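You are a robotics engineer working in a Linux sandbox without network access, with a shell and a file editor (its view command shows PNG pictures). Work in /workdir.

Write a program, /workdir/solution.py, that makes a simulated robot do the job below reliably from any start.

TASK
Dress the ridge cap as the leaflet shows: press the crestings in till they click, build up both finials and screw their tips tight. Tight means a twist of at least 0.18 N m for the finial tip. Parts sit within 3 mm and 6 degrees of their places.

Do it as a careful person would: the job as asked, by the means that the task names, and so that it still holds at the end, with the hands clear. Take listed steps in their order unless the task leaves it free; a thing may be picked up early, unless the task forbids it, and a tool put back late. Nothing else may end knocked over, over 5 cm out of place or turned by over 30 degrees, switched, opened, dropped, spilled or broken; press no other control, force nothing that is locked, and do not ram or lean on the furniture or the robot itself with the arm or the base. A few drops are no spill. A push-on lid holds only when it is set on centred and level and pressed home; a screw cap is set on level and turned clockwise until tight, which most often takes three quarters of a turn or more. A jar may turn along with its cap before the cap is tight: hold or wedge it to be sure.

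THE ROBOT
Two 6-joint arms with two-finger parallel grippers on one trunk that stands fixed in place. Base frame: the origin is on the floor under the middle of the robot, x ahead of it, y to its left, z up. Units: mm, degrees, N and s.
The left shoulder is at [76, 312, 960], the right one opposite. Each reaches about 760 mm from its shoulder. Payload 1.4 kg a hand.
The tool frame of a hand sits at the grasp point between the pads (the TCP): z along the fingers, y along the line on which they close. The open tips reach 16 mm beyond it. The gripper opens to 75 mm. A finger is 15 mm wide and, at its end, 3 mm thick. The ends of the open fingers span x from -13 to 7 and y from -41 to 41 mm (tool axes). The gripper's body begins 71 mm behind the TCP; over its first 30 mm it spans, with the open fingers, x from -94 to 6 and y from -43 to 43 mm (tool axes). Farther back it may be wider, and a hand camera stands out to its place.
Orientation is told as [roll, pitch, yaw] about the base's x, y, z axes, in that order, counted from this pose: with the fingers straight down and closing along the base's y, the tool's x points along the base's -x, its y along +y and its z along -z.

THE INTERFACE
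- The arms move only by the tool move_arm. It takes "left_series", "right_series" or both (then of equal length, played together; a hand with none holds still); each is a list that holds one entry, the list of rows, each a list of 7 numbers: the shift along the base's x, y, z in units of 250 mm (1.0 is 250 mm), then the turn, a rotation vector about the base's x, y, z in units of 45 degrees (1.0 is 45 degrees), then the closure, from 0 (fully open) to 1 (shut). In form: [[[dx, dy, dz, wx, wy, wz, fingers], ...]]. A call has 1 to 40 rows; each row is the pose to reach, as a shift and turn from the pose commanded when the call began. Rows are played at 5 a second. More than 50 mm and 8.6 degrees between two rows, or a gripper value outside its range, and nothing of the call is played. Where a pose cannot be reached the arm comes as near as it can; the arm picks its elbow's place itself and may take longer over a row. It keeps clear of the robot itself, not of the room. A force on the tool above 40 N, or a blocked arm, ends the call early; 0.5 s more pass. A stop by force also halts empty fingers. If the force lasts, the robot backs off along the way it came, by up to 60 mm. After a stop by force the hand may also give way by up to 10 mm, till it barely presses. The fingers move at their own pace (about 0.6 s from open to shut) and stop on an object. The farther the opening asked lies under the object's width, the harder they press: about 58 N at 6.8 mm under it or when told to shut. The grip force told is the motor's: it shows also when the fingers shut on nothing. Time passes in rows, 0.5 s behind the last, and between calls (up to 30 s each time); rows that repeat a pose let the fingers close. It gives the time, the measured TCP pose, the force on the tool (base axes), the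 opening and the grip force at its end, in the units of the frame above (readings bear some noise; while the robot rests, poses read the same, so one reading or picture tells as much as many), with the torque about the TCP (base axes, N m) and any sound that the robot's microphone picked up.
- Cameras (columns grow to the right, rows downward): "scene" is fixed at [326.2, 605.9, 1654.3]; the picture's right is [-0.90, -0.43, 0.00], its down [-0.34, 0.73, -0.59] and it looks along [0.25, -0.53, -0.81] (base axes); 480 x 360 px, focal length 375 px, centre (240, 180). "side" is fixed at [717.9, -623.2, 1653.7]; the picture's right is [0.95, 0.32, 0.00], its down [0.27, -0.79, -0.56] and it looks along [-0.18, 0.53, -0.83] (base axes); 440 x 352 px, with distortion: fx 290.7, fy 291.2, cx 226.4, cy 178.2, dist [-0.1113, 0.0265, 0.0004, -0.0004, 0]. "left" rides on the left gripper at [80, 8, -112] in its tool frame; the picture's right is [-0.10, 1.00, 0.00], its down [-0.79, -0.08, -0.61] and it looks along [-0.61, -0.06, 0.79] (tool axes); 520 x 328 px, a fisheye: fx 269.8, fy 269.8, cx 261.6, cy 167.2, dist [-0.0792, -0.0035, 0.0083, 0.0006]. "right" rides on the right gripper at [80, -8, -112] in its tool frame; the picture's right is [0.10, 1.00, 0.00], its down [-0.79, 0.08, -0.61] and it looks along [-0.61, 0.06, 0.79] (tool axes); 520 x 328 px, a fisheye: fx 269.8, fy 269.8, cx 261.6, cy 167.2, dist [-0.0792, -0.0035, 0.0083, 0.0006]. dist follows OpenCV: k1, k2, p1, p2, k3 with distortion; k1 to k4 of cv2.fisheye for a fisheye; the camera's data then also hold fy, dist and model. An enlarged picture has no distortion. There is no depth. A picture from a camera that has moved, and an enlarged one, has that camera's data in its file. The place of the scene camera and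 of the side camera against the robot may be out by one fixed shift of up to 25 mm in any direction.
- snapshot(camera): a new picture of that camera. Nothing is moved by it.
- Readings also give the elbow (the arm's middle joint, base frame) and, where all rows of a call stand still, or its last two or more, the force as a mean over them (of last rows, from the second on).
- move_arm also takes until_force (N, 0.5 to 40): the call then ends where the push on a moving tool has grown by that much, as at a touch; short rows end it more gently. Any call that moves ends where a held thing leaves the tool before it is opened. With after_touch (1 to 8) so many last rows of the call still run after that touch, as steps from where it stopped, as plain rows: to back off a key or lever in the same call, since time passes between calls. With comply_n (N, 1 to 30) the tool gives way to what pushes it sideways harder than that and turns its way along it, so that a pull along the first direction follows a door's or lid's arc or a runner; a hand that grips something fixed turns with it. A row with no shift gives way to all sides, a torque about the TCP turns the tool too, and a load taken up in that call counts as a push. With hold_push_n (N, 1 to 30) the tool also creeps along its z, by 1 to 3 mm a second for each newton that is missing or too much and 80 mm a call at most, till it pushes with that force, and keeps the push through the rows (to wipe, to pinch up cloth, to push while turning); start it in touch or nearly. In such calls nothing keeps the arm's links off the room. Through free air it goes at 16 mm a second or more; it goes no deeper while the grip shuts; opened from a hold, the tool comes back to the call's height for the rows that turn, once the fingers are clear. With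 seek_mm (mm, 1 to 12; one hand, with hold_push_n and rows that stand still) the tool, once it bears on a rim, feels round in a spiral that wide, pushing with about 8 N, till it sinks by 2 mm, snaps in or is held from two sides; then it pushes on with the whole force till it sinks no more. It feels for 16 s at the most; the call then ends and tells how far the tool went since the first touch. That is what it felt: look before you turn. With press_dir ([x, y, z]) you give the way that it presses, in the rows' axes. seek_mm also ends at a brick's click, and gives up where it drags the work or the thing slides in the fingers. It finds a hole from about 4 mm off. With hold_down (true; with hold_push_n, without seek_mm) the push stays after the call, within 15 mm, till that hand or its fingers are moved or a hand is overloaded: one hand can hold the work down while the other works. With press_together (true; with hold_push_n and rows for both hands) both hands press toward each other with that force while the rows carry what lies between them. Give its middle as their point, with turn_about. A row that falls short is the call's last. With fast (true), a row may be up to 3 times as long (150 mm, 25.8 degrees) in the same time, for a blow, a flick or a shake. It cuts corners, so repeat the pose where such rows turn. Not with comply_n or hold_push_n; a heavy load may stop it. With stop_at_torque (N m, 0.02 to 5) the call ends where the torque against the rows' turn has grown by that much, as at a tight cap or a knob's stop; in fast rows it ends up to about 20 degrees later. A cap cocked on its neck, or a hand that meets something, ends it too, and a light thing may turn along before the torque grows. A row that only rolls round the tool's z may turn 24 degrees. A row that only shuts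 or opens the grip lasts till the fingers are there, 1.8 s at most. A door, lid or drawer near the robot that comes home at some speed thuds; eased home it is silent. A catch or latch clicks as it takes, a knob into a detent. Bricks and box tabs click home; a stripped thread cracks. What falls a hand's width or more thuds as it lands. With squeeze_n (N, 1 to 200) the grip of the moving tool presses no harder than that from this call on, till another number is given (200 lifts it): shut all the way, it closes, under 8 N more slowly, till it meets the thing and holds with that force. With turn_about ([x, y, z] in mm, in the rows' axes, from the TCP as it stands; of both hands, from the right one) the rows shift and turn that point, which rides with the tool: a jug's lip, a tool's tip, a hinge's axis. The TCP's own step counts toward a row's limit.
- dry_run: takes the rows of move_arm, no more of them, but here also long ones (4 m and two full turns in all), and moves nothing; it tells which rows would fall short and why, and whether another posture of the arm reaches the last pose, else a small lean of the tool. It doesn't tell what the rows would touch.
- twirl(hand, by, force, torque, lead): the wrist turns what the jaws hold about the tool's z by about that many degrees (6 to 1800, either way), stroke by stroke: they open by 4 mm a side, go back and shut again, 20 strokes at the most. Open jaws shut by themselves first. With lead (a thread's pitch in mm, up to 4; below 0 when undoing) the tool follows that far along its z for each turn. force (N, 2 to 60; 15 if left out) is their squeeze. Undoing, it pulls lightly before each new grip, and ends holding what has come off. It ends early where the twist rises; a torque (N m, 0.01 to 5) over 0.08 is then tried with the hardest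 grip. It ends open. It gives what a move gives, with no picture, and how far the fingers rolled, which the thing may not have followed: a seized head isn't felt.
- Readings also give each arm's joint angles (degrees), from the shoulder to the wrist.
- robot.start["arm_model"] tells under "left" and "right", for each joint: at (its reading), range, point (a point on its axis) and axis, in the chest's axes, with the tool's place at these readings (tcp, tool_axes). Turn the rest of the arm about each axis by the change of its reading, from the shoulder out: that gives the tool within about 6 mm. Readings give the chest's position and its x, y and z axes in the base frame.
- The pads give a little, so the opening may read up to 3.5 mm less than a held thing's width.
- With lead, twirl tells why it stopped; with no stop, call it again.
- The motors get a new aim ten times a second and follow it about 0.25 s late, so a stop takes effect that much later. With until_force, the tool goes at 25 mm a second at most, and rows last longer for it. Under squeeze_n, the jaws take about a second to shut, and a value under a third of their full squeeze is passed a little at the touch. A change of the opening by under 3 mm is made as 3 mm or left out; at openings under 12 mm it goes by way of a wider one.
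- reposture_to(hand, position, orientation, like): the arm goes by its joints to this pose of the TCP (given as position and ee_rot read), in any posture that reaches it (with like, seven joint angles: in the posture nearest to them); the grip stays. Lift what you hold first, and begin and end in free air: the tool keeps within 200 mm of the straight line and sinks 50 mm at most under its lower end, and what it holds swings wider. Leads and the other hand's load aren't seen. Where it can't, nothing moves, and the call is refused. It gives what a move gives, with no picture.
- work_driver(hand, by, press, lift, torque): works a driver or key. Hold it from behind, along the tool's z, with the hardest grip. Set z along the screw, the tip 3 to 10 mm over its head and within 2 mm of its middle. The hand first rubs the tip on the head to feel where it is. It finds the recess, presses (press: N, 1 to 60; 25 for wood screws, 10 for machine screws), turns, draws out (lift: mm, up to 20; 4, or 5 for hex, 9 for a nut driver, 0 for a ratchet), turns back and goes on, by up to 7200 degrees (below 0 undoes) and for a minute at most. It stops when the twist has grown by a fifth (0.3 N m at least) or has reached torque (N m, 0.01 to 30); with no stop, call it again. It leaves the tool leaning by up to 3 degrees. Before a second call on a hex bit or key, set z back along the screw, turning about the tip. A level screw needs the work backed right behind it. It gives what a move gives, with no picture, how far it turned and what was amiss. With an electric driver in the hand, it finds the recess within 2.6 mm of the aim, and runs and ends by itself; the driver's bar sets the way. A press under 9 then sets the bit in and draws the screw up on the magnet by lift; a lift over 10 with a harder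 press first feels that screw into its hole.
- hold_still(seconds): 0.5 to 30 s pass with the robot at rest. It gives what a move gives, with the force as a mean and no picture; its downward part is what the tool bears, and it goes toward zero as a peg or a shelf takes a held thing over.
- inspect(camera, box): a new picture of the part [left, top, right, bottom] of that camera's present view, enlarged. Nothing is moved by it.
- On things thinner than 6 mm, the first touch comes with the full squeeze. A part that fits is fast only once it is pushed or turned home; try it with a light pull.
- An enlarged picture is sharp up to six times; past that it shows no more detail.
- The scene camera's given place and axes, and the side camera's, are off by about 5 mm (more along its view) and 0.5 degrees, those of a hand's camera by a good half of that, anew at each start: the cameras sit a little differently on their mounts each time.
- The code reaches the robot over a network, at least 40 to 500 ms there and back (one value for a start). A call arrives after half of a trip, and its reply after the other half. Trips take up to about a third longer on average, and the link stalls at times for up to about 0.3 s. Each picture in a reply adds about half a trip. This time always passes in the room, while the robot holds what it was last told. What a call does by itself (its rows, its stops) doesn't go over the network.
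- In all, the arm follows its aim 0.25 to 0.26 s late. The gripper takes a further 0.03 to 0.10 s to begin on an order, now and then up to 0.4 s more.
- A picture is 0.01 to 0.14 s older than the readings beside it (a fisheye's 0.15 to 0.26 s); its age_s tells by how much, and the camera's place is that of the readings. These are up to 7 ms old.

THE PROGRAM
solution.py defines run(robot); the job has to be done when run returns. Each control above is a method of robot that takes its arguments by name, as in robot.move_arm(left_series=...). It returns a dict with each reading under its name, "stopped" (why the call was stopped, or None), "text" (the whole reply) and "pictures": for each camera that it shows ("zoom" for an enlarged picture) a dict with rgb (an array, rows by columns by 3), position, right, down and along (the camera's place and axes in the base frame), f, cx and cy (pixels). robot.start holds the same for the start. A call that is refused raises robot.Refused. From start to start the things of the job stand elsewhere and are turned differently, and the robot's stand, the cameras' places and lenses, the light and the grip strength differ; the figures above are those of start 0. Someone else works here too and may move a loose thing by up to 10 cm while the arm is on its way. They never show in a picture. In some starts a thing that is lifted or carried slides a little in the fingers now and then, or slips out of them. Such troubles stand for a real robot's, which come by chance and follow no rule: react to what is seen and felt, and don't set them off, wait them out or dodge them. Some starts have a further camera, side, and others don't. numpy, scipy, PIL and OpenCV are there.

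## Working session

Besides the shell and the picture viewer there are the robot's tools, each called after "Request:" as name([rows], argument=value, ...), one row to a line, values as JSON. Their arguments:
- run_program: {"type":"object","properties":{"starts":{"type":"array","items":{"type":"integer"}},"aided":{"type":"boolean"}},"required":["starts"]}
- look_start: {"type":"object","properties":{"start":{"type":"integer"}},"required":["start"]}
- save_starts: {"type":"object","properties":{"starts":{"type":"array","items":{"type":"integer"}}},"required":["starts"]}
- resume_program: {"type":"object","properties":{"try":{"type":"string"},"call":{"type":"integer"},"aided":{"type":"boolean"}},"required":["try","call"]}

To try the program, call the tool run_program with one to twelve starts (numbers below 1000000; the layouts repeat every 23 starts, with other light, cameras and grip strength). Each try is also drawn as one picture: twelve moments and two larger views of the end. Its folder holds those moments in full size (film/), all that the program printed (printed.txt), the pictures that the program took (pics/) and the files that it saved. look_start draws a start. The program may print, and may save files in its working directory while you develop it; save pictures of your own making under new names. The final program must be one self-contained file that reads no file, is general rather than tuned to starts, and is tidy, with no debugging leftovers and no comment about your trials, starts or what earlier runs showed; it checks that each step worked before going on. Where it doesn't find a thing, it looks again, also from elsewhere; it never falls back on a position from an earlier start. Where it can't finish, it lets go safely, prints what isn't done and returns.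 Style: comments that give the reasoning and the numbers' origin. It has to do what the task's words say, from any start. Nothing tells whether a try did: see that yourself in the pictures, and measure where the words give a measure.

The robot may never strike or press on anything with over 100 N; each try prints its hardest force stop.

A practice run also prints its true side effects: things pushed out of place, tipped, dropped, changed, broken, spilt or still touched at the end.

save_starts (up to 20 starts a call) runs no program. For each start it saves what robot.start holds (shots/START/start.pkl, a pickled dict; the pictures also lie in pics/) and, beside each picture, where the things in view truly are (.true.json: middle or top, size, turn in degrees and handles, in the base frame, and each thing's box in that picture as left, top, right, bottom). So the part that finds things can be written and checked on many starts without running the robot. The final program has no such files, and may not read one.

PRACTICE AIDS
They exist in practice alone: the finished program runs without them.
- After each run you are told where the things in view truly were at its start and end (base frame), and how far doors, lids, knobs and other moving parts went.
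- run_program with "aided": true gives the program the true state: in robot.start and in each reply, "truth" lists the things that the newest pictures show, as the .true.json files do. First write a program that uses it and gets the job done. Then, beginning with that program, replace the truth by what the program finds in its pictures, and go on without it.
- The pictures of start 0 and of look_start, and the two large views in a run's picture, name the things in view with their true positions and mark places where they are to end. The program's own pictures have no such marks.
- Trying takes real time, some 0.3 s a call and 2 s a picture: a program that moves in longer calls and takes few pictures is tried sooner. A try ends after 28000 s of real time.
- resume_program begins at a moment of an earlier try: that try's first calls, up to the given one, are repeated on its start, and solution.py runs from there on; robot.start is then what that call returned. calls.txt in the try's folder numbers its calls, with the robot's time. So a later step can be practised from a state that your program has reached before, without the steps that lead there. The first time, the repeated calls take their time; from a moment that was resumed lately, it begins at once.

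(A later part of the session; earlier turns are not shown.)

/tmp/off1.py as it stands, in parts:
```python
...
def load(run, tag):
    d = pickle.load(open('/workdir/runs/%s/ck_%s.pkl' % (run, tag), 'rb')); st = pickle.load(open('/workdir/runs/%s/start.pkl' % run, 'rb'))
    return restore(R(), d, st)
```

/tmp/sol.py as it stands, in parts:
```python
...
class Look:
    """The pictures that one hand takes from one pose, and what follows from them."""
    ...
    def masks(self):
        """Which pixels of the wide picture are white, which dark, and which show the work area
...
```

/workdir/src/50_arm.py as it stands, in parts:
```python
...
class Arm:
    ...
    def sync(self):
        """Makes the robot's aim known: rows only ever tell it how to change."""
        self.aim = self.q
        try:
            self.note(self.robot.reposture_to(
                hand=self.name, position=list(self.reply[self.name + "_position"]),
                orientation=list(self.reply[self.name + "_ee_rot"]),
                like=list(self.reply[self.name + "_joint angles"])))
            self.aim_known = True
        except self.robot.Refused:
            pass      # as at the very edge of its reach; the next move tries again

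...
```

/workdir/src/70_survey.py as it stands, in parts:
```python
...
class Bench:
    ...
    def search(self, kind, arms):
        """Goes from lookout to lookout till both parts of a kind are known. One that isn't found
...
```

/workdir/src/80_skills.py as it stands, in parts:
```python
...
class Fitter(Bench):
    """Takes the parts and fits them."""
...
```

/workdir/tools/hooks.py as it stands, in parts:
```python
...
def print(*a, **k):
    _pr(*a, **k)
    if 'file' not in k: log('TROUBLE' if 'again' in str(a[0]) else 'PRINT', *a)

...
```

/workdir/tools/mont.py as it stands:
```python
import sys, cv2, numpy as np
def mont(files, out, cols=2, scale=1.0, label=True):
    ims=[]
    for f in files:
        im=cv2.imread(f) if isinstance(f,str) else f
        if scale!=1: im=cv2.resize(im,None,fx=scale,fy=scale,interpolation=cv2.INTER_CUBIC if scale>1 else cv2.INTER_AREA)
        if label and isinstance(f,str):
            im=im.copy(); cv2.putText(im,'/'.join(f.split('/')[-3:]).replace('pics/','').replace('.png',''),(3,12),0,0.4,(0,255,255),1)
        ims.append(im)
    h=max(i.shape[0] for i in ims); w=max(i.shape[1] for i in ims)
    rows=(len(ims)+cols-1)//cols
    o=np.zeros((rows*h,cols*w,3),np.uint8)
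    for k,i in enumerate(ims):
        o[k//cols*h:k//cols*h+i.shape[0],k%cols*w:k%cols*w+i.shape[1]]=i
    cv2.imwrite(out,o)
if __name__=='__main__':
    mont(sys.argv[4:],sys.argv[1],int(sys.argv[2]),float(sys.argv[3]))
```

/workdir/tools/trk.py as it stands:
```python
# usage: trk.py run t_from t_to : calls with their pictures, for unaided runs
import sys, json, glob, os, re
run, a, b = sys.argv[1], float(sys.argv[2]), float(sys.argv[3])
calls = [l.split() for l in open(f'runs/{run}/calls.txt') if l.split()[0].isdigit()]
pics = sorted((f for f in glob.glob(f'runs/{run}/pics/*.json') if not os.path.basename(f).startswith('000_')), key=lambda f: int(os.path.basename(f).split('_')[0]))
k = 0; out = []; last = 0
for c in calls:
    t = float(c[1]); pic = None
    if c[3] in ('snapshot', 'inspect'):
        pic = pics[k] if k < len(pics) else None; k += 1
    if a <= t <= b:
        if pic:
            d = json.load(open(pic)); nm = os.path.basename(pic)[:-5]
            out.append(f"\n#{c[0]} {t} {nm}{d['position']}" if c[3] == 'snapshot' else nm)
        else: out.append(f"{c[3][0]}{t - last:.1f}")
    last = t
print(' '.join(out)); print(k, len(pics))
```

```bash
cd /workdir; python3 tools/trk.py 078_start312 0 100 | cut -c1-150; P=runs/078_start312/pics; python3 tools/mont.py /tmp/a.png 4 0.6 $(ls $P/*.png | grep -v 000_ | head -12)
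```

```text
r0.8 m1.8 m1.0 
#4 3.6 004_left[357.2, 157.7, 1083.1] 005_zoom 006_zoom m1.1 
#8 5.2 009_left[357.4, 158.2, 1083.0] 010_zoom 011_zoom m5.9 m1.0 
#13 13.2 015_left[278.7, 168.1, 1089.3] 016_zoom 017_zoom m5.8 m1.0 
#18 20.9 021_left[277.7, 409.4, 1084.3] 022_zoom 023_zoom m5.9 m1.0 
#23 28.8 027_left[408.6, 407.2, 1055.6] 028_zoom 029_zoom m4.1 
#27 33.9 032_left[408.6, 407.1, 1055.2] m2.3 r0.8 m2.8 m0.9 
#32 40.8 038_right[351.0, -155.8, 1084.5] 039_zoom 040_zoom m1.1 
#36 42.3 042_right[351.2, -156.3, 1084.6] 043_zoom 044_zoom m7.5 m1.0 
#41 51.4 048_right[278.0, -172.2, 1087.9] 049_zoom 050_zoom m6.8 m1.0 
#46 59.8 054_right[279.7, -410.9, 1083.3] 055_zoom 056_zoom m7.0 m1.0 
#51 68.3 060_right[410.4, -410.9, 1063.4] 061_zoom 062_zoom m7.2 m1.0 
#56 77.0 066_right[396.6, -358.0, 1074.0] 067_zoom 068_zoom m8.2 m1.0 
#61 86.7 072_right[372.5, -446.4, 1068.9] 073_zoom 074_zoom m4.6
37 37
```

View /tmp/a.png

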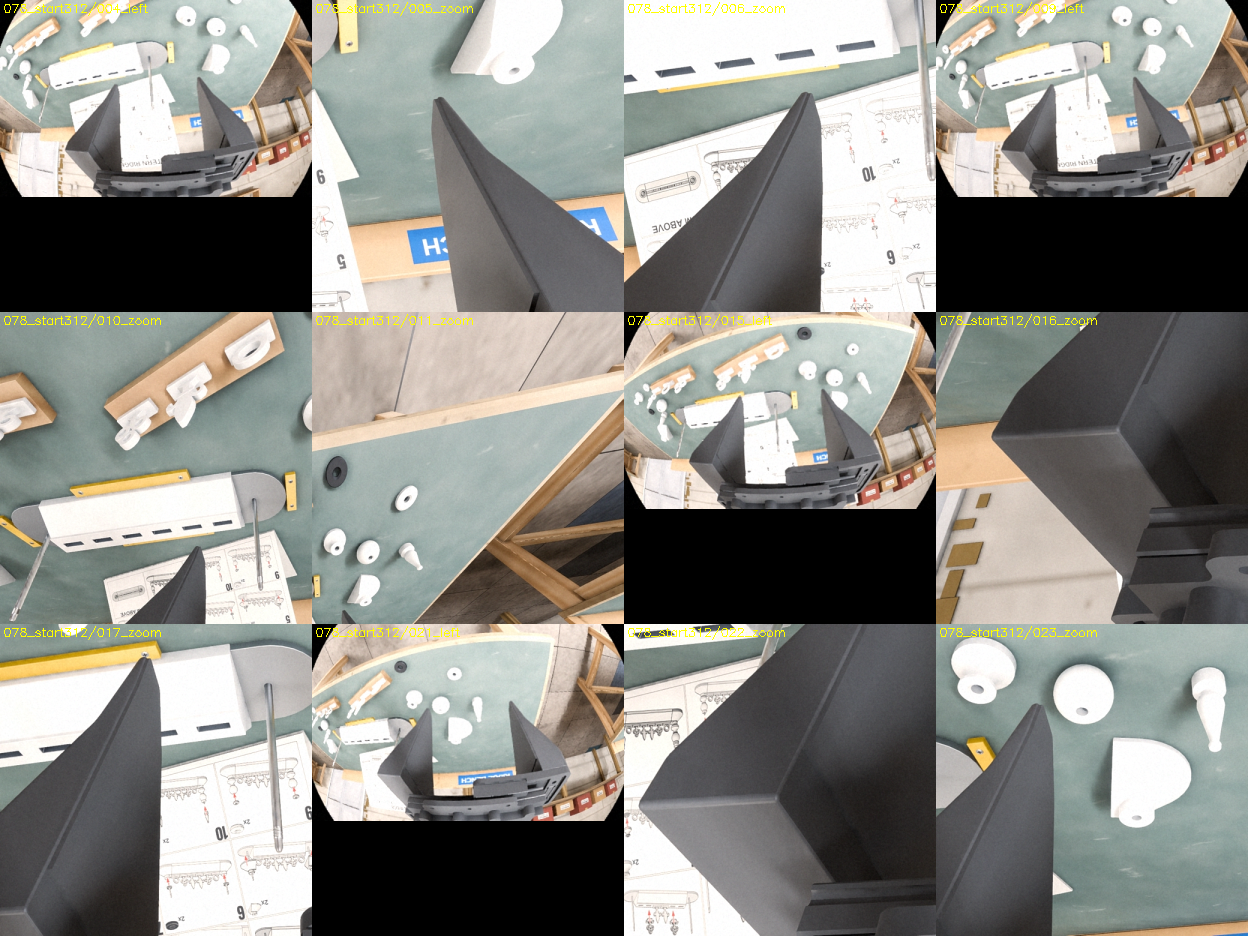

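Request:
save_starts(starts=[312,313])

```text
shots/312: start.pkl, pics/000_scene.true.json, pics/000_right.true.json, pics/000_left.true.json, pics/000_side.true.json
shots/313: start.pkl, pics/000_scene.true.json, pics/000_right.true.json, pics/000_left.true.json, pics/000_side.true.json
```

```bash
cd /workdir && ls tools | tr '\n' ' '; sed -n '1,75p' src/30_pictures.py
```

```text
armfit.py ba.py core.py devbase.py e1.py e2.py e3.py ed.py fitfinger.py geo.py hooks.py kin.py lay.py mont.py offline.py plot.py recs.py relook.py shapes0.py trk.py x1.py x10.py x11.py x12.py x13.py x14.py x15.py x16.py x17.py x18.py x19.py x2.py x20.py x3.py x4.py x5.py x6.py x7.py x8.py x9.py 
# ---------------------------------------------------------------- pictures

class View:
    """One picture with its lens, and the edges in it."""

    def __init__(self, picture):
        self.rgb = picture["rgb"]
        self.size = np.array(self.rgb.shape[1::-1])
        U, _, V = np.linalg.svd(np.column_stack([picture[k] for k in ("right", "down", "along")]))
        self.told_pose = pose(picture["position"], U @ V)
        self.focal = np.array([picture["f"], picture.get("fy", picture["f"])])
        self.centre = np.array([picture["cx"], picture["cy"]]) - 0.5
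        self.fisheye = None
        if picture.get("model") == "fisheye":
            self.fisheye = np.r_[picture["dist"][::-1], 1.0]
        # The root evens out the contrast of edges in light and in shade.
        self.image = cv2.GaussianBlur(np.sqrt(self.rgb.astype(np.float32) * 255), (0, 0), 0.8)
        self._edge_maps = {}

    def pixels(self, points):
        """Where points of the camera's frame show in the picture."""
        across, depth = points[..., :2], points[..., 2:]
        if self.fisheye is None:
            return across / np.maximum(depth, 1e-3) * self.focal + self.centre
        r = np.linalg.norm(across, axis=-1, keepdims=True) + 1e-9
        angle = np.arctan2(r, depth)
        bent = angle * np.polyval(self.fisheye, np.minimum(angle, 1.4) ** 2)
        return across * bent / r * self.focal + self.centre

    def rays(self, pixels):
        """The directions, in the camera's frame, in which pixels of the fisheye look."""
        m = (np.asarray(pixels, float) - self.centre) / self.focal
        angle = bent = np.linalg.norm(m, axis=-1, keepdims=True)
        for _ in range(8):
            angle = bent / np.polyval(self.fisheye, np.minimum(angle, 1.4) ** 2)
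        return np.concatenate([unit(m) * np.sin(angle), np.cos(angle)], -1)

    def shows(self, points, margin=3):
        at = self.pixels(points)
        # The fisheye's picture turns black some 60 degrees off its axis.
        return ((at > margin) & (at < self.size - 1 - margin)).all(-1) & (unit(points)[..., 2] > 0.5)

    def edge_offsets(self, at, normals, sign, reach):
        """How far along its normal each point has its likeliest edge, and that edge's strength.

        sign is 1 where the picture should get darker along the normal, -1 brighter, 0 either.
        """
        steps = np.arange(-reach - 2, reach + 2.1)
        along = normals[:, ::-1] * (-1, 1)
        profile = 0
        for aside in (-2, 0, 2):
            P = ((at + aside * along)[:, None] + steps[:, None] * normals[:, None]).astype(np.float32)
            profile += cv2.remap(self.image, P[..., 0], P[..., 1], cv2.INTER_LINEAR,
                                 borderMode=cv2.BORDER_REPLICATE) / 3
        slope = (profile[:, 2:] - profile[:, :-2]) / 2
        strength = np.sqrt((slope ** 2).mean(2))
        before, here, after = strength[:, :-2], strength[:, 1:-1], strength[:, 2:]
        steps = steps[2:-2]
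        peak = np.where((here >= before) & (here > after), here, 0)
        merit = peak / (peak + 2.5) * np.exp(-0.5 * (steps / (0.7 * reach)) ** 2)
        merit *= np.where(slope[:, 1:-1, 2] * sign[:, None] > 0, 0.5, 1)
        best = np.arange(len(at)), merit.argmax(1)
        curve = np.minimum(before[best] - 2 * here[best] + after[best], -1e-6)
        offset = steps[best[1]] + np.clip(0.5 * (before[best] - after[best]) / curve, -0.5, 0.5)
        return offset, peak[best]

    def edge_maps(self, shrink):
        """How much of an edge there is near each pixel of the picture shrunk by that factor.

        Maps 0 to 15 are for the ways in which it may get brighter, 16 to 23 for edges of either
        sign. The mean over all ways is taken off, so that clutter earns nothing.
        """
        if shrink not in self._edge_maps:
            small = cv2.resize(self.image, None, fx=1 / shrink, fy=1 / shrink,
```

```bash
cd /workdir && cat > tools/wide.py <<'E'
# offline: Looks from the wide pictures of a run
import os; os.environ['OMP_NUM_THREADS']=os.environ['OPENBLAS_NUM_THREADS']='1'
import glob, json, pickle, sys
exec(''.join(open(f).read() for f in sorted(glob.glob('/workdir/src/*.py'))))
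np.set_printoptions(precision=2, suppress=True, linewidth=200)
def pic(f):
    d = json.load(open(f)); d['rgb'] = cv2.imread(f[:-5] + '.png')[..., ::-1].copy(); return d
class Fake:
    Refused = KeyError
    def __init__(s, st): s.start = st
    def snapshot(s, camera): return {'pictures': {camera: s.pic}}
def wides(run, name):
    return sorted((f for f in glob.glob(f'/workdir/runs/{run}/pics/*_{name}.json') if '000_' not in f), key=lambda f: int(os.path.basename(f).split('_')[0]))
def bench(run):
    f = f'/workdir/runs/{run}/start.pkl'
    if not os.path.exists(f): f = '/workdir/shots/%s/start.pkl' % run.split('start')[1]
    if not os.path.exists(f): f = '/workdir/shots/312/start.pkl'
    r = Fake(pickle.load(open(f, 'rb'))); b = Fitter(r)
    for a in b.arms: a.rest = lambda: None
    return r, b
E
cat > /tmp/t1.py <<'E'
exec(open('/workdir/tools/wide.py').read())
rows=[]
for d in sorted(glob.glob('/workdir/runs/0[67]*_start*')):
    run=os.path.basename(d)
    if run[:3] not in ('060','069','070','071','072','073','078'): continue
    r,b=bench(run)
    for arm in b.arms:
        fs=wides(run,arm.name)
        if not fs: continue
        r.pic=pic(fs[0]); L=Look(arm,[]); w,dk,free=L.masks()
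        rgb=cv2.GaussianBlur(L.wide.rgb,(0,0),.7).astype(float); mat=np.median(rgb[free],0)
        m=rgb.min(2)[free]
        rows.append((mat.min(),run,arm.name[0],mat.round(),np.percentile(m,[80,90,97]).round(),round((w&free).sum()/free.sum(),2)))
rows.sort(key=lambda r:r[0])
print(len(rows))
for r in rows[:3]+rows[len(rows)//2:len(rows)//2+2]+rows[-14:]: print(*r[1:])
E
python3 /tmp/t1.py
```

```text
146
073_start301 r [160.  89.  54.] [ 96. 113. 118.] 0.26
070_start17 l [87. 97. 85.] [146. 179. 188.] 0.24
072_start240 r [85. 98. 93.] [149. 185. 195.] 0.24
070_start12 r [118. 130. 121.] [175. 207. 213.] 0.21
070_start15 r [118. 128. 120.] [188. 209. 215.] 0.25
069_start212 l [141. 152. 141.] [174. 228. 240.] 0.16
078_start312 r [142. 159. 157.] [214. 234. 241.] 0.24
060_start162 l [143. 168. 170.] [201. 227. 233.] 0.19
078_start329 r [143. 157. 151.] [205. 231. 236.] 0.2
060_start162 r [146. 161. 156.] [208. 228. 233.] 0.2
073_start303 r [146. 161. 157.] [233. 254. 255.] 0.24
070_start21 r [154. 162. 147.] [197. 231. 240.] 0.18
069_start218 r [149. 165. 161.] [225. 253. 255.] 0.23
070_start18 l [149. 164. 156.] [210. 242. 252.] 0.2
078_start319 r [150. 163. 153.] [219. 245. 252.] 0.21
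072_start253 l [152. 160. 153.] [211. 239. 249.] 0.19
060_start164 r [166. 174. 157.] [213. 253. 255.] 0.19
069_start207 r [162. 175. 162.] [235. 253. 255.] 0.22
078_start312 l [193. 204. 196.] [245. 254. 255.] 0.0
```

```bash
cd /workdir && cat > /tmp/t2.py <<'E'
exec(open('/workdir/tools/wide.py').read())
r,b=bench('078_start312'); ims=[]
for arm,k in ((b.arms[0],0),(b.arms[0],3),(b.arms[0],4),(b.arms[1],0)):
    r.pic=pic(wides('078_start312',arm.name)[k]); L=Look(arm,[]); w,dk,free=L.masks()
    rgb=cv2.GaussianBlur(L.wide.rgb,(0,0),.7).astype(float); mat=np.median(rgb[free],0); print(mat)
    w=rgb.min(2)>min(1.42*mat.min(),(mat.min()+255)/2)
    im=L.wide.rgb.copy(); im[w&free]=(255,0,0); im[dk&free]=(0,0,255); ims.append(im)
z=[cv2.resize(cv2.imread(f'/workdir/runs/078_start312/pics/{n:03d}_zoom.png'),(260,260))[...,::-1] for n in (28,29,43,44)]
cv2.imwrite('/tmp/a.png',np.vstack([np.hstack(ims[:2]),np.hstack(ims[2:]),np.hstack(z)])[...,::-1])
E
python3 /tmp/t2.py
```

```text
[193. 204. 196.]
[203. 213. 205.]
[191. 202. 195.]
[142. 159. 157.]
```

View /tmp/a.png

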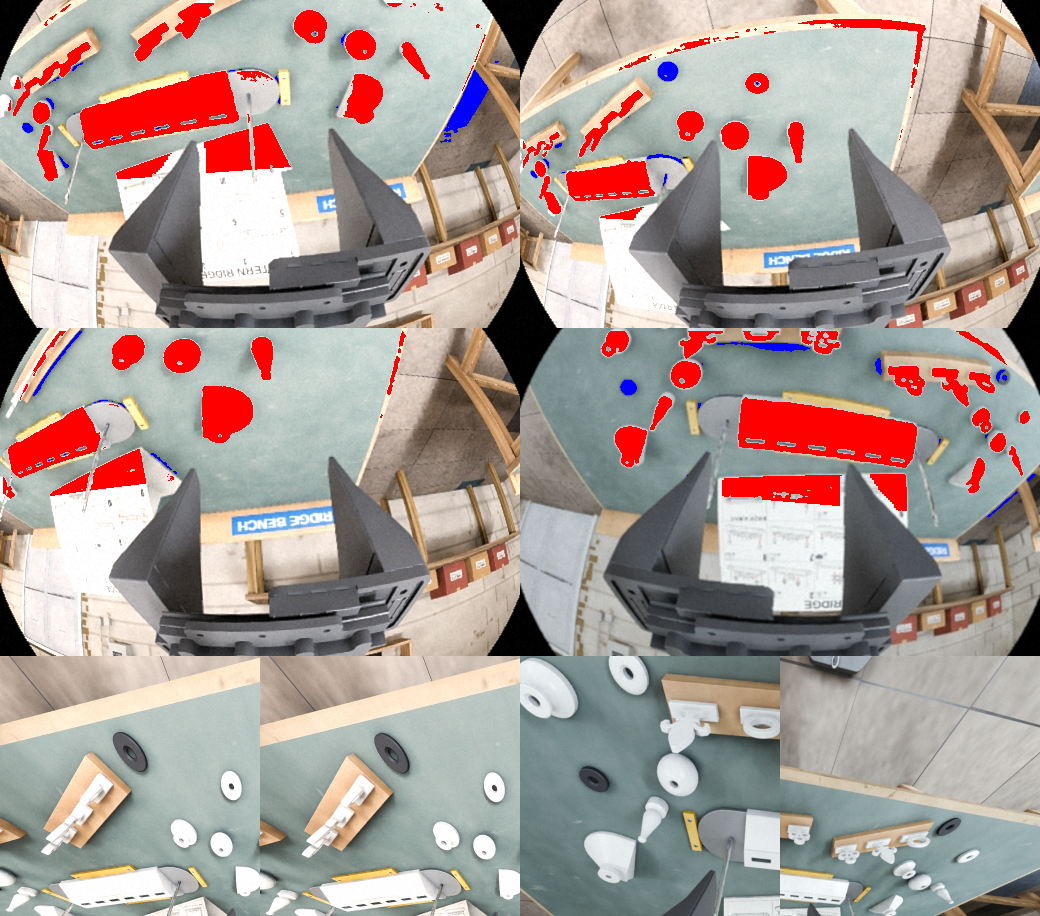

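```bash
cd /workdir && grep reposture runs/078_start313/calls.txt | tr '\n' ';' | sed 's/reposture_to//g'; python3 tools/trk.py 078_start313 860 1080 | cut -c1-170 | sed 's/m1\.[0-9]/m/g; s/m0\.[0-9]/m/g' | grep -n "" | sed -n '1,45p' | cut -d: -f2-
```

```text
1 0.8 s ;35 37.8 s ;807 944.4 s ;883 1037.8 s ;893 1056.5 s ;977 1193.4 s ;996 1219.0 s ;1036 1273.9 s ;1046 1295.0 s ;1115 1398.1 s ;1134 1423.2 s ;1175 1480.4 s ;1194 1505.9 s ;1234 1560.7 s ;1254 1586.4 s ;795_zoom m3.1 m3.0 m m 
#745 868.4 800_left[535.3, 184.7, 978.5] 801_zoom m m 
#749 871.6 804_left[535.4, 184.9, 957.9] 805_zoom m m m m 
#755 876.2 810_left[537.0, 184.3, 958.2] 811_zoom m2.1 m2.6 m m m2.6 m 
#763 887.2 818_left[493.8, 197.6, 924.7] 819_zoom m4.8 m m8.8 m m 
#770 904.4 826_right[482.0, -326.0, 832.8] 827_zoom m m 
#774 907.7 830_right[482.4, -327.2, 796.6] 831_zoom m m m 
#779 911.2 835_right[481.2, -326.1, 793.7] 836_zoom m m m m2.0 m 
#786 918.5 842_right[483.7, -326.7, 826.5] 843_zoom m3.0 m2.0 m m 
#792 925.9 848_right[532.6, -262.9, 952.5] 849_zoom m m 
#796 929.1 852_right[531.9, -261.6, 934.2] 853_zoom m m m 
#801 932.7 857_right[530.9, -262.8, 932.8] 858_zoom m2.1 m m2.4 m r4.8 m m2.2 m2.2 m 
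#812 951.1 869_right[477.0, -326.3, 810.8] 870_zoom m m m m2.9 m 
#819 959.5 876_right[438.6, -319.1, 836.6] 877_zoom m m3.6 m m4.0 m m 
#827 971.7 884_right[358.7, -153.6, 1081.8] 885_zoom m m m 
#832 976.0 889_right[284.0, -165.5, 1082.3] 890_zoom m3.5 m m9.2 m m 
#839 992.2 896_right[471.0, -327.6, 838.4] 897_zoom m2.1 m 
#843 995.8 901_right[469.8, -327.6, 795.0] 902_zoom m m m m m 
#850 1001.3 908_right[470.2, -327.5, 792.3] 909_zoom m m m2.0 m 
#856 1007.5 914_right[471.3, -326.5, 830.9] 915_zoom m2.8 m2.0 m m 
#862 1014.8 920_right[532.0, -260.2, 995.8] 921_zoom m m 
#866 1018.1 924_right[534.1, -262.3, 975.1] 925_zoom m m m m2.6 m m m2.8 m 
#876 1031.2 934_right[479.1, -273.0, 949.3] 935_zoom m2.6 m m 
#881 1036.3 939_right[357.7, -155.2, 1084.2] 940_zoom r1.0 m m m 
#887 1040.9 945_right[358.6, -153.9, 1079.9] 946_zoom 947_zoom 
#890 1050.5 948_right[358.5, -153.8, 1080.0] m4.2 m r0.8 m3.8 m m 
#897 1062.4 956_left[359.1, 159.1, 1083.0] 957_zoom 958_zoom m9.9 m m 
#903 1075.0 962_left[283.2, 167.7, 1085.5] 963_zoom 964_zoom
418 418
```

```bash
cd /workdir && P=runs/078_start313/pics; python3 tools/mont.py /tmp/a.png 5 0.5 $P/836_zoom.png $P/843_zoom.png $P/849_zoom.png $P/853_zoom.png $P/858_zoom.png $P/870_zoom.png $P/877_zoom.png $P/902_zoom.png $P/915_zoom.png $P/925_zoom.png
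```

```text
(no output)
```

View /tmp/a.png

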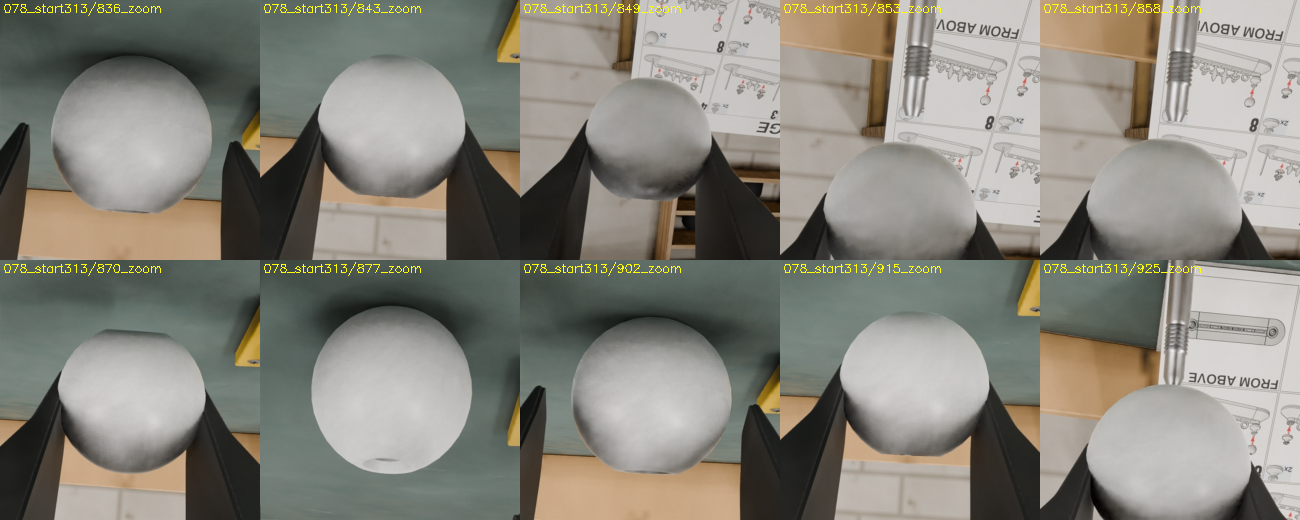

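```bash
cd /workdir && cat > solution.py <<'E'
def run(robot):
    s = robot.start
    print({k: s[k] for k in s if k.startswith('right') and 'joint' not in k})
    r = robot.snapshot(camera='right')
    print([(d['name'], d['centre'], d['yaw'], d['tilt']) for d in r.get('truth', []) if d['centre'][1] < -100])
    robot.inspect(camera='right', box=[170, 10, 350, 190])
    r = robot.snapshot(camera='scene')
    print([(d['name'], d['centre'], d['yaw'], d['tilt']) for d in r.get('truth', []) if d['centre'][1] < -100])
E
sed -n '800,813p' runs/078_start313/calls.txt | tr '\n' ';'
```

```text
800 932.6 s move_arm;801 932.7 s snapshot;802 933.1 s inspect;803 935.2 s move_arm;804 936.2 s move_arm;805 938.6 s move_arm;806 939.6 s move_arm;807 944.4 s reposture_to;808 945.6 s move_arm;809 947.8 s move_arm;810 950.0 s move_arm;811 951.0 s move_arm;812 951.1 s snapshot;813 951.5 s inspect;
```

Request:
resume_program(try="078_start313", call=806, aided=true)

```text
start 313: the program ran to its end; ended at 940 s after 3 calls; force stops 0; side effects: ridge ball1 is still touched; ridge ball1 does not stay where it was left; picture: runs/080_start313/film.png
truly, at the start (base frame, mm): end hood middle [686.0, 344.0, 767.0], turned 94.0 degrees; weather washer middle [457.0, 230.0, 744.0], turned 102.0 degrees; finial pedestal middle [552.0, 275.0, 758.0], turned 59.0 degrees; finial globe middle [555.0, 375.0, 762.0], turned 103.0 degrees; finial collar middle [444.0, 318.0, 746.0], turned 91.0 degrees; end hood middle [762.0, -440.0, 767.0], turned -98.0 degrees; weather washer middle [527.0, -512.0, 744.0], turned -77.0 degrees; finial pedestal middle [540.0, -325.0, 758.0], turned -107.0 degrees; finial globe middle [623.0, -342.0, 762.0], turned -125.0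 degrees; finial collar middle [450.0, -362.0, 746.0], turned -101.0 degrees; lily cresting middle [495.0, 80.0, 793.0], turned -117.0 degrees; clover cresting middle [462.0, 16.0, 783.0], turned -117.0 degrees; ring cresting middle [528.0, 144.0, 774.0], turned -117.0 degrees; finial tip middle [600.0, 461.0, 779.0], turned -68.0 degrees; lily cresting middle [457.0, -246.0, 793.0], turned -93.0 degrees; clover cresting middle [464.0, -103.0, 783.0], turned -93.0 degrees
truly, at the end (base frame, mm): end hood middle [672.0, 142.0, 781.0], turned 90.0 degrees; weather washer middle [674.0, 127.0, 811.0], turned 102.0 degrees; finial pedestal middle [677.0, 128.0, 833.0], turned 40.0 degrees; finial globe middle [682.0, 128.0, 873.0], turned 73.0 degrees; finial collar middle [444.0, 318.0, 746.0], turned 91.0 degrees; end hood middle [675.0, -244.0, 781.0], turned -89.0 degrees; weather washer middle [679.0, -228.0, 811.0], turned -49.0 degrees; finial pedestal middle [681.0, -229.0, 833.0], turned -99.0 degrees; finial globe middle [686.0, -228.0, 931.0], turned -102.0 degrees; finial collar middle [450.0, -362.0, 746.0], turned -101.0 degrees; lily cresting middle [678.0, -26.0, 831.0], turned -89.0 degrees; clover cresting middle [676.0, 24.0, 821.0], turned -89.0 degrees; ring cresting middle [675.0, 74.0, 811.0], turned -89.0 degrees; finial tip middle [600.0, 461.0, 779.0], turned -68.0 degrees; lily cresting middle [678.0, -76.0, 831.0], turned -90.0 degrees; clover cresting middle [678.0, -126.0, 821.0], turned -90.0 degrees
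{'right_position': [674.9, -227.3, 945.1], 'right_ee_rot': [-8.2, -76.2, 17.7], 'right_contact_force': [-8.7, -1.5, 12.7], 'right_ft_torque': [-0.14, 0.48, 0.08], 'right_grip_width': 42.3, 'right_grasp_force': 54.7, 'right_elbow': [237.1, -281.0, 1170.9]}
[('end hood', [675.0, -244.0, 781.0], -89.0, 6), ('weather washer', [679.0, -228.0, 811.0], -49.0, 6), ('finial pedestal', [681.0, -229.0, 833.0], -99.0, 6), ('finial globe', [686.0, -228.0, 931.0], -102.0, 10), ('finial collar', [450.0, -362.0, 746.0], -101.0, 0), ('clover cresting', [678.0, -126.0, 821.0], -90.0, 6)]
[('end hood', [675.0, -244.0, 781.0], -89.0, 6), ('weather washer', [679.0, -228.0, 811.0], -49.0, 6), ('finial pedestal', [681.0, -229.0, 833.0], -99.0, 6), ('finial globe', [686.0, -228.0, 931.0], -102.0, 10), ('finial collar', [450.0, -362.0, 746.0], -101.0, 0), ('clover cresting', [678.0, -126.0, 821.0], -90.0, 6)]
```

```bash
cd /workdir && python3 - <<'E'
import re,glob,numpy as np,collections
np.set_printoptions(precision=1,suppress=True,linewidth=180)
D=collections.defaultdict(list)
for f in glob.glob('runs/069*/log.txt')+glob.glob('runs/060*/log.txt')+glob.glob('runs/07[12]*/log.txt'):
    for l in open(f):
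        m=re.search(r'\] (LOWER|ENTER|LOWER_HOOD) (\w+) off \[(.*?)\] \[(.*?)\]',l)
        if m: D[m[1],m[2]].append([float(x) for x in (m[3]+' '+m[4]).split()])
for k,v in sorted(D.items()):
    if k[1] in('lily','clover','ring'): continue
    v=np.array(v); lat=np.hypot(v[:,0],v[:,1]); print(k,len(v),'lat 50/95/max',np.percentile(lat,[50,95,100]),'z',np.percentile(v[:,2],[5,50,95,100]),'tilt',np.percentile(np.hypot(v[:,3],v[:,4]),[50,100]))
g=[]
for f in glob.glob('runs/069*/log.txt')+glob.glob('runs/060*/log.txt')+glob.glob('runs/06[78]*/log.txt'):
    for l in open(f):
        m=re.search(r'INHAND globe \[(.*?)\] \[(.*?)\] q (\S+)',l)
        if m: g.append(round(float(np.linalg.norm([float(x) for x in m[2].split()])),1))
print('globe in-hand turns',sorted(g))
E
grep -n "globe=" src/20_shapes.py | cut -c1-200; sed -n '/globe=\[/,+2p' src/20_shapes.py; grep -h "fit . \[[0-9]*, [0-9]*, [0-9]*\].* ridge:[0-9./]*$" runs/069*/log.txt runs/060*/log.txt | sed 's/.*ridge://' | tr '/' ' ' | sort -k2 -n | sed -n '1,4p;$p' | tr '\n' ';'
```

```text
('ENTER', 'collar') 44 lat 50/95/max [1.2 2.4 2.8] z [13.7 17.7 21.4 21.9] tilt [0.3 0.7]
('ENTER', 'globe') 50 lat 50/95/max [1.1 2.  2.1] z [58.8 62.9 65.  65.3] tilt [0.3 0.6]
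('ENTER', 'hood') 64 lat 50/95/max [1.  2.8 6.6] z [150.7 158.3 162.7 163.5] tilt [0.3 2. ]
('ENTER', 'pedestal') 56 lat 50/95/max [0.9 1.8 2.2] z [ 95.1  98.6 101.2 101.4] tilt [0.2 0.9]
('ENTER', 'tip') 54 lat 50/95/max [1.8 3.2 4.8] z [ 5.5  7.8  9.4 10.2] tilt [0.5 1.3]
('ENTER', 'washer') 52 lat 50/95/max [1.  2.5 2.7] z [ 99.7 106.  109.2 109.5] tilt [0.3 1. ]
('LOWER', 'collar') 44 lat 50/95/max [1.3 2.8 3. ] z [-2.  -0.2  1.7  3.3] tilt [0.2 0.7]
('LOWER', 'globe') 50 lat 50/95/max [1.2 1.9 3.5] z [-2.1 -0.2  1.6  1.8] tilt [0.2 0.9]
('LOWER', 'pedestal') 56 lat 50/95/max [1.1 2.6 4.3] z [-1.9 -0.2  1.7  2. ] tilt [0.2 0.5]
('LOWER', 'tip') 54 lat 50/95/max [2.3 4.3 5.8] z [4.  5.2 6.8 8.2] tilt [0.6 1.7]
('LOWER', 'washer') 48 lat 50/95/max [1.  2.4 4.1] z [-2.5 -0.1  1.8  1.9] tilt [0.2 0.7]
('LOWER_HOOD', 'hood') 64 lat 50/95/max [3.9 5.  5.7] z [-2.8 -0.9  2.1  5.6] tilt [0.9 1.4]
globe in-hand turns [0.0, 0.3, 0.4, 0.5, 0.6, 1.0, 1.2]
17:HEIGHT = dict(hood=54, washer=8, pedestal=36, globe=44, collar=12, tip=79, lily=80, clover=62,
82:    globe=[bored([(24.1 * np.cos(a), 22 + 24.1 * np.sin(a))
    globe=[bored([(24.1 * np.cos(a), 22 + 24.1 * np.sin(a))
                  for a in np.linspace(-1, 1, 15) * np.arcsin(22 / 24.1)])],
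    collar=[bored([(14.2, 0), (17.1, 2.6), (17.1, 8.7), (14.2, 12)])],
0.82 753;0.84 764;0.79 767;0.76 768;0.75 972;
```

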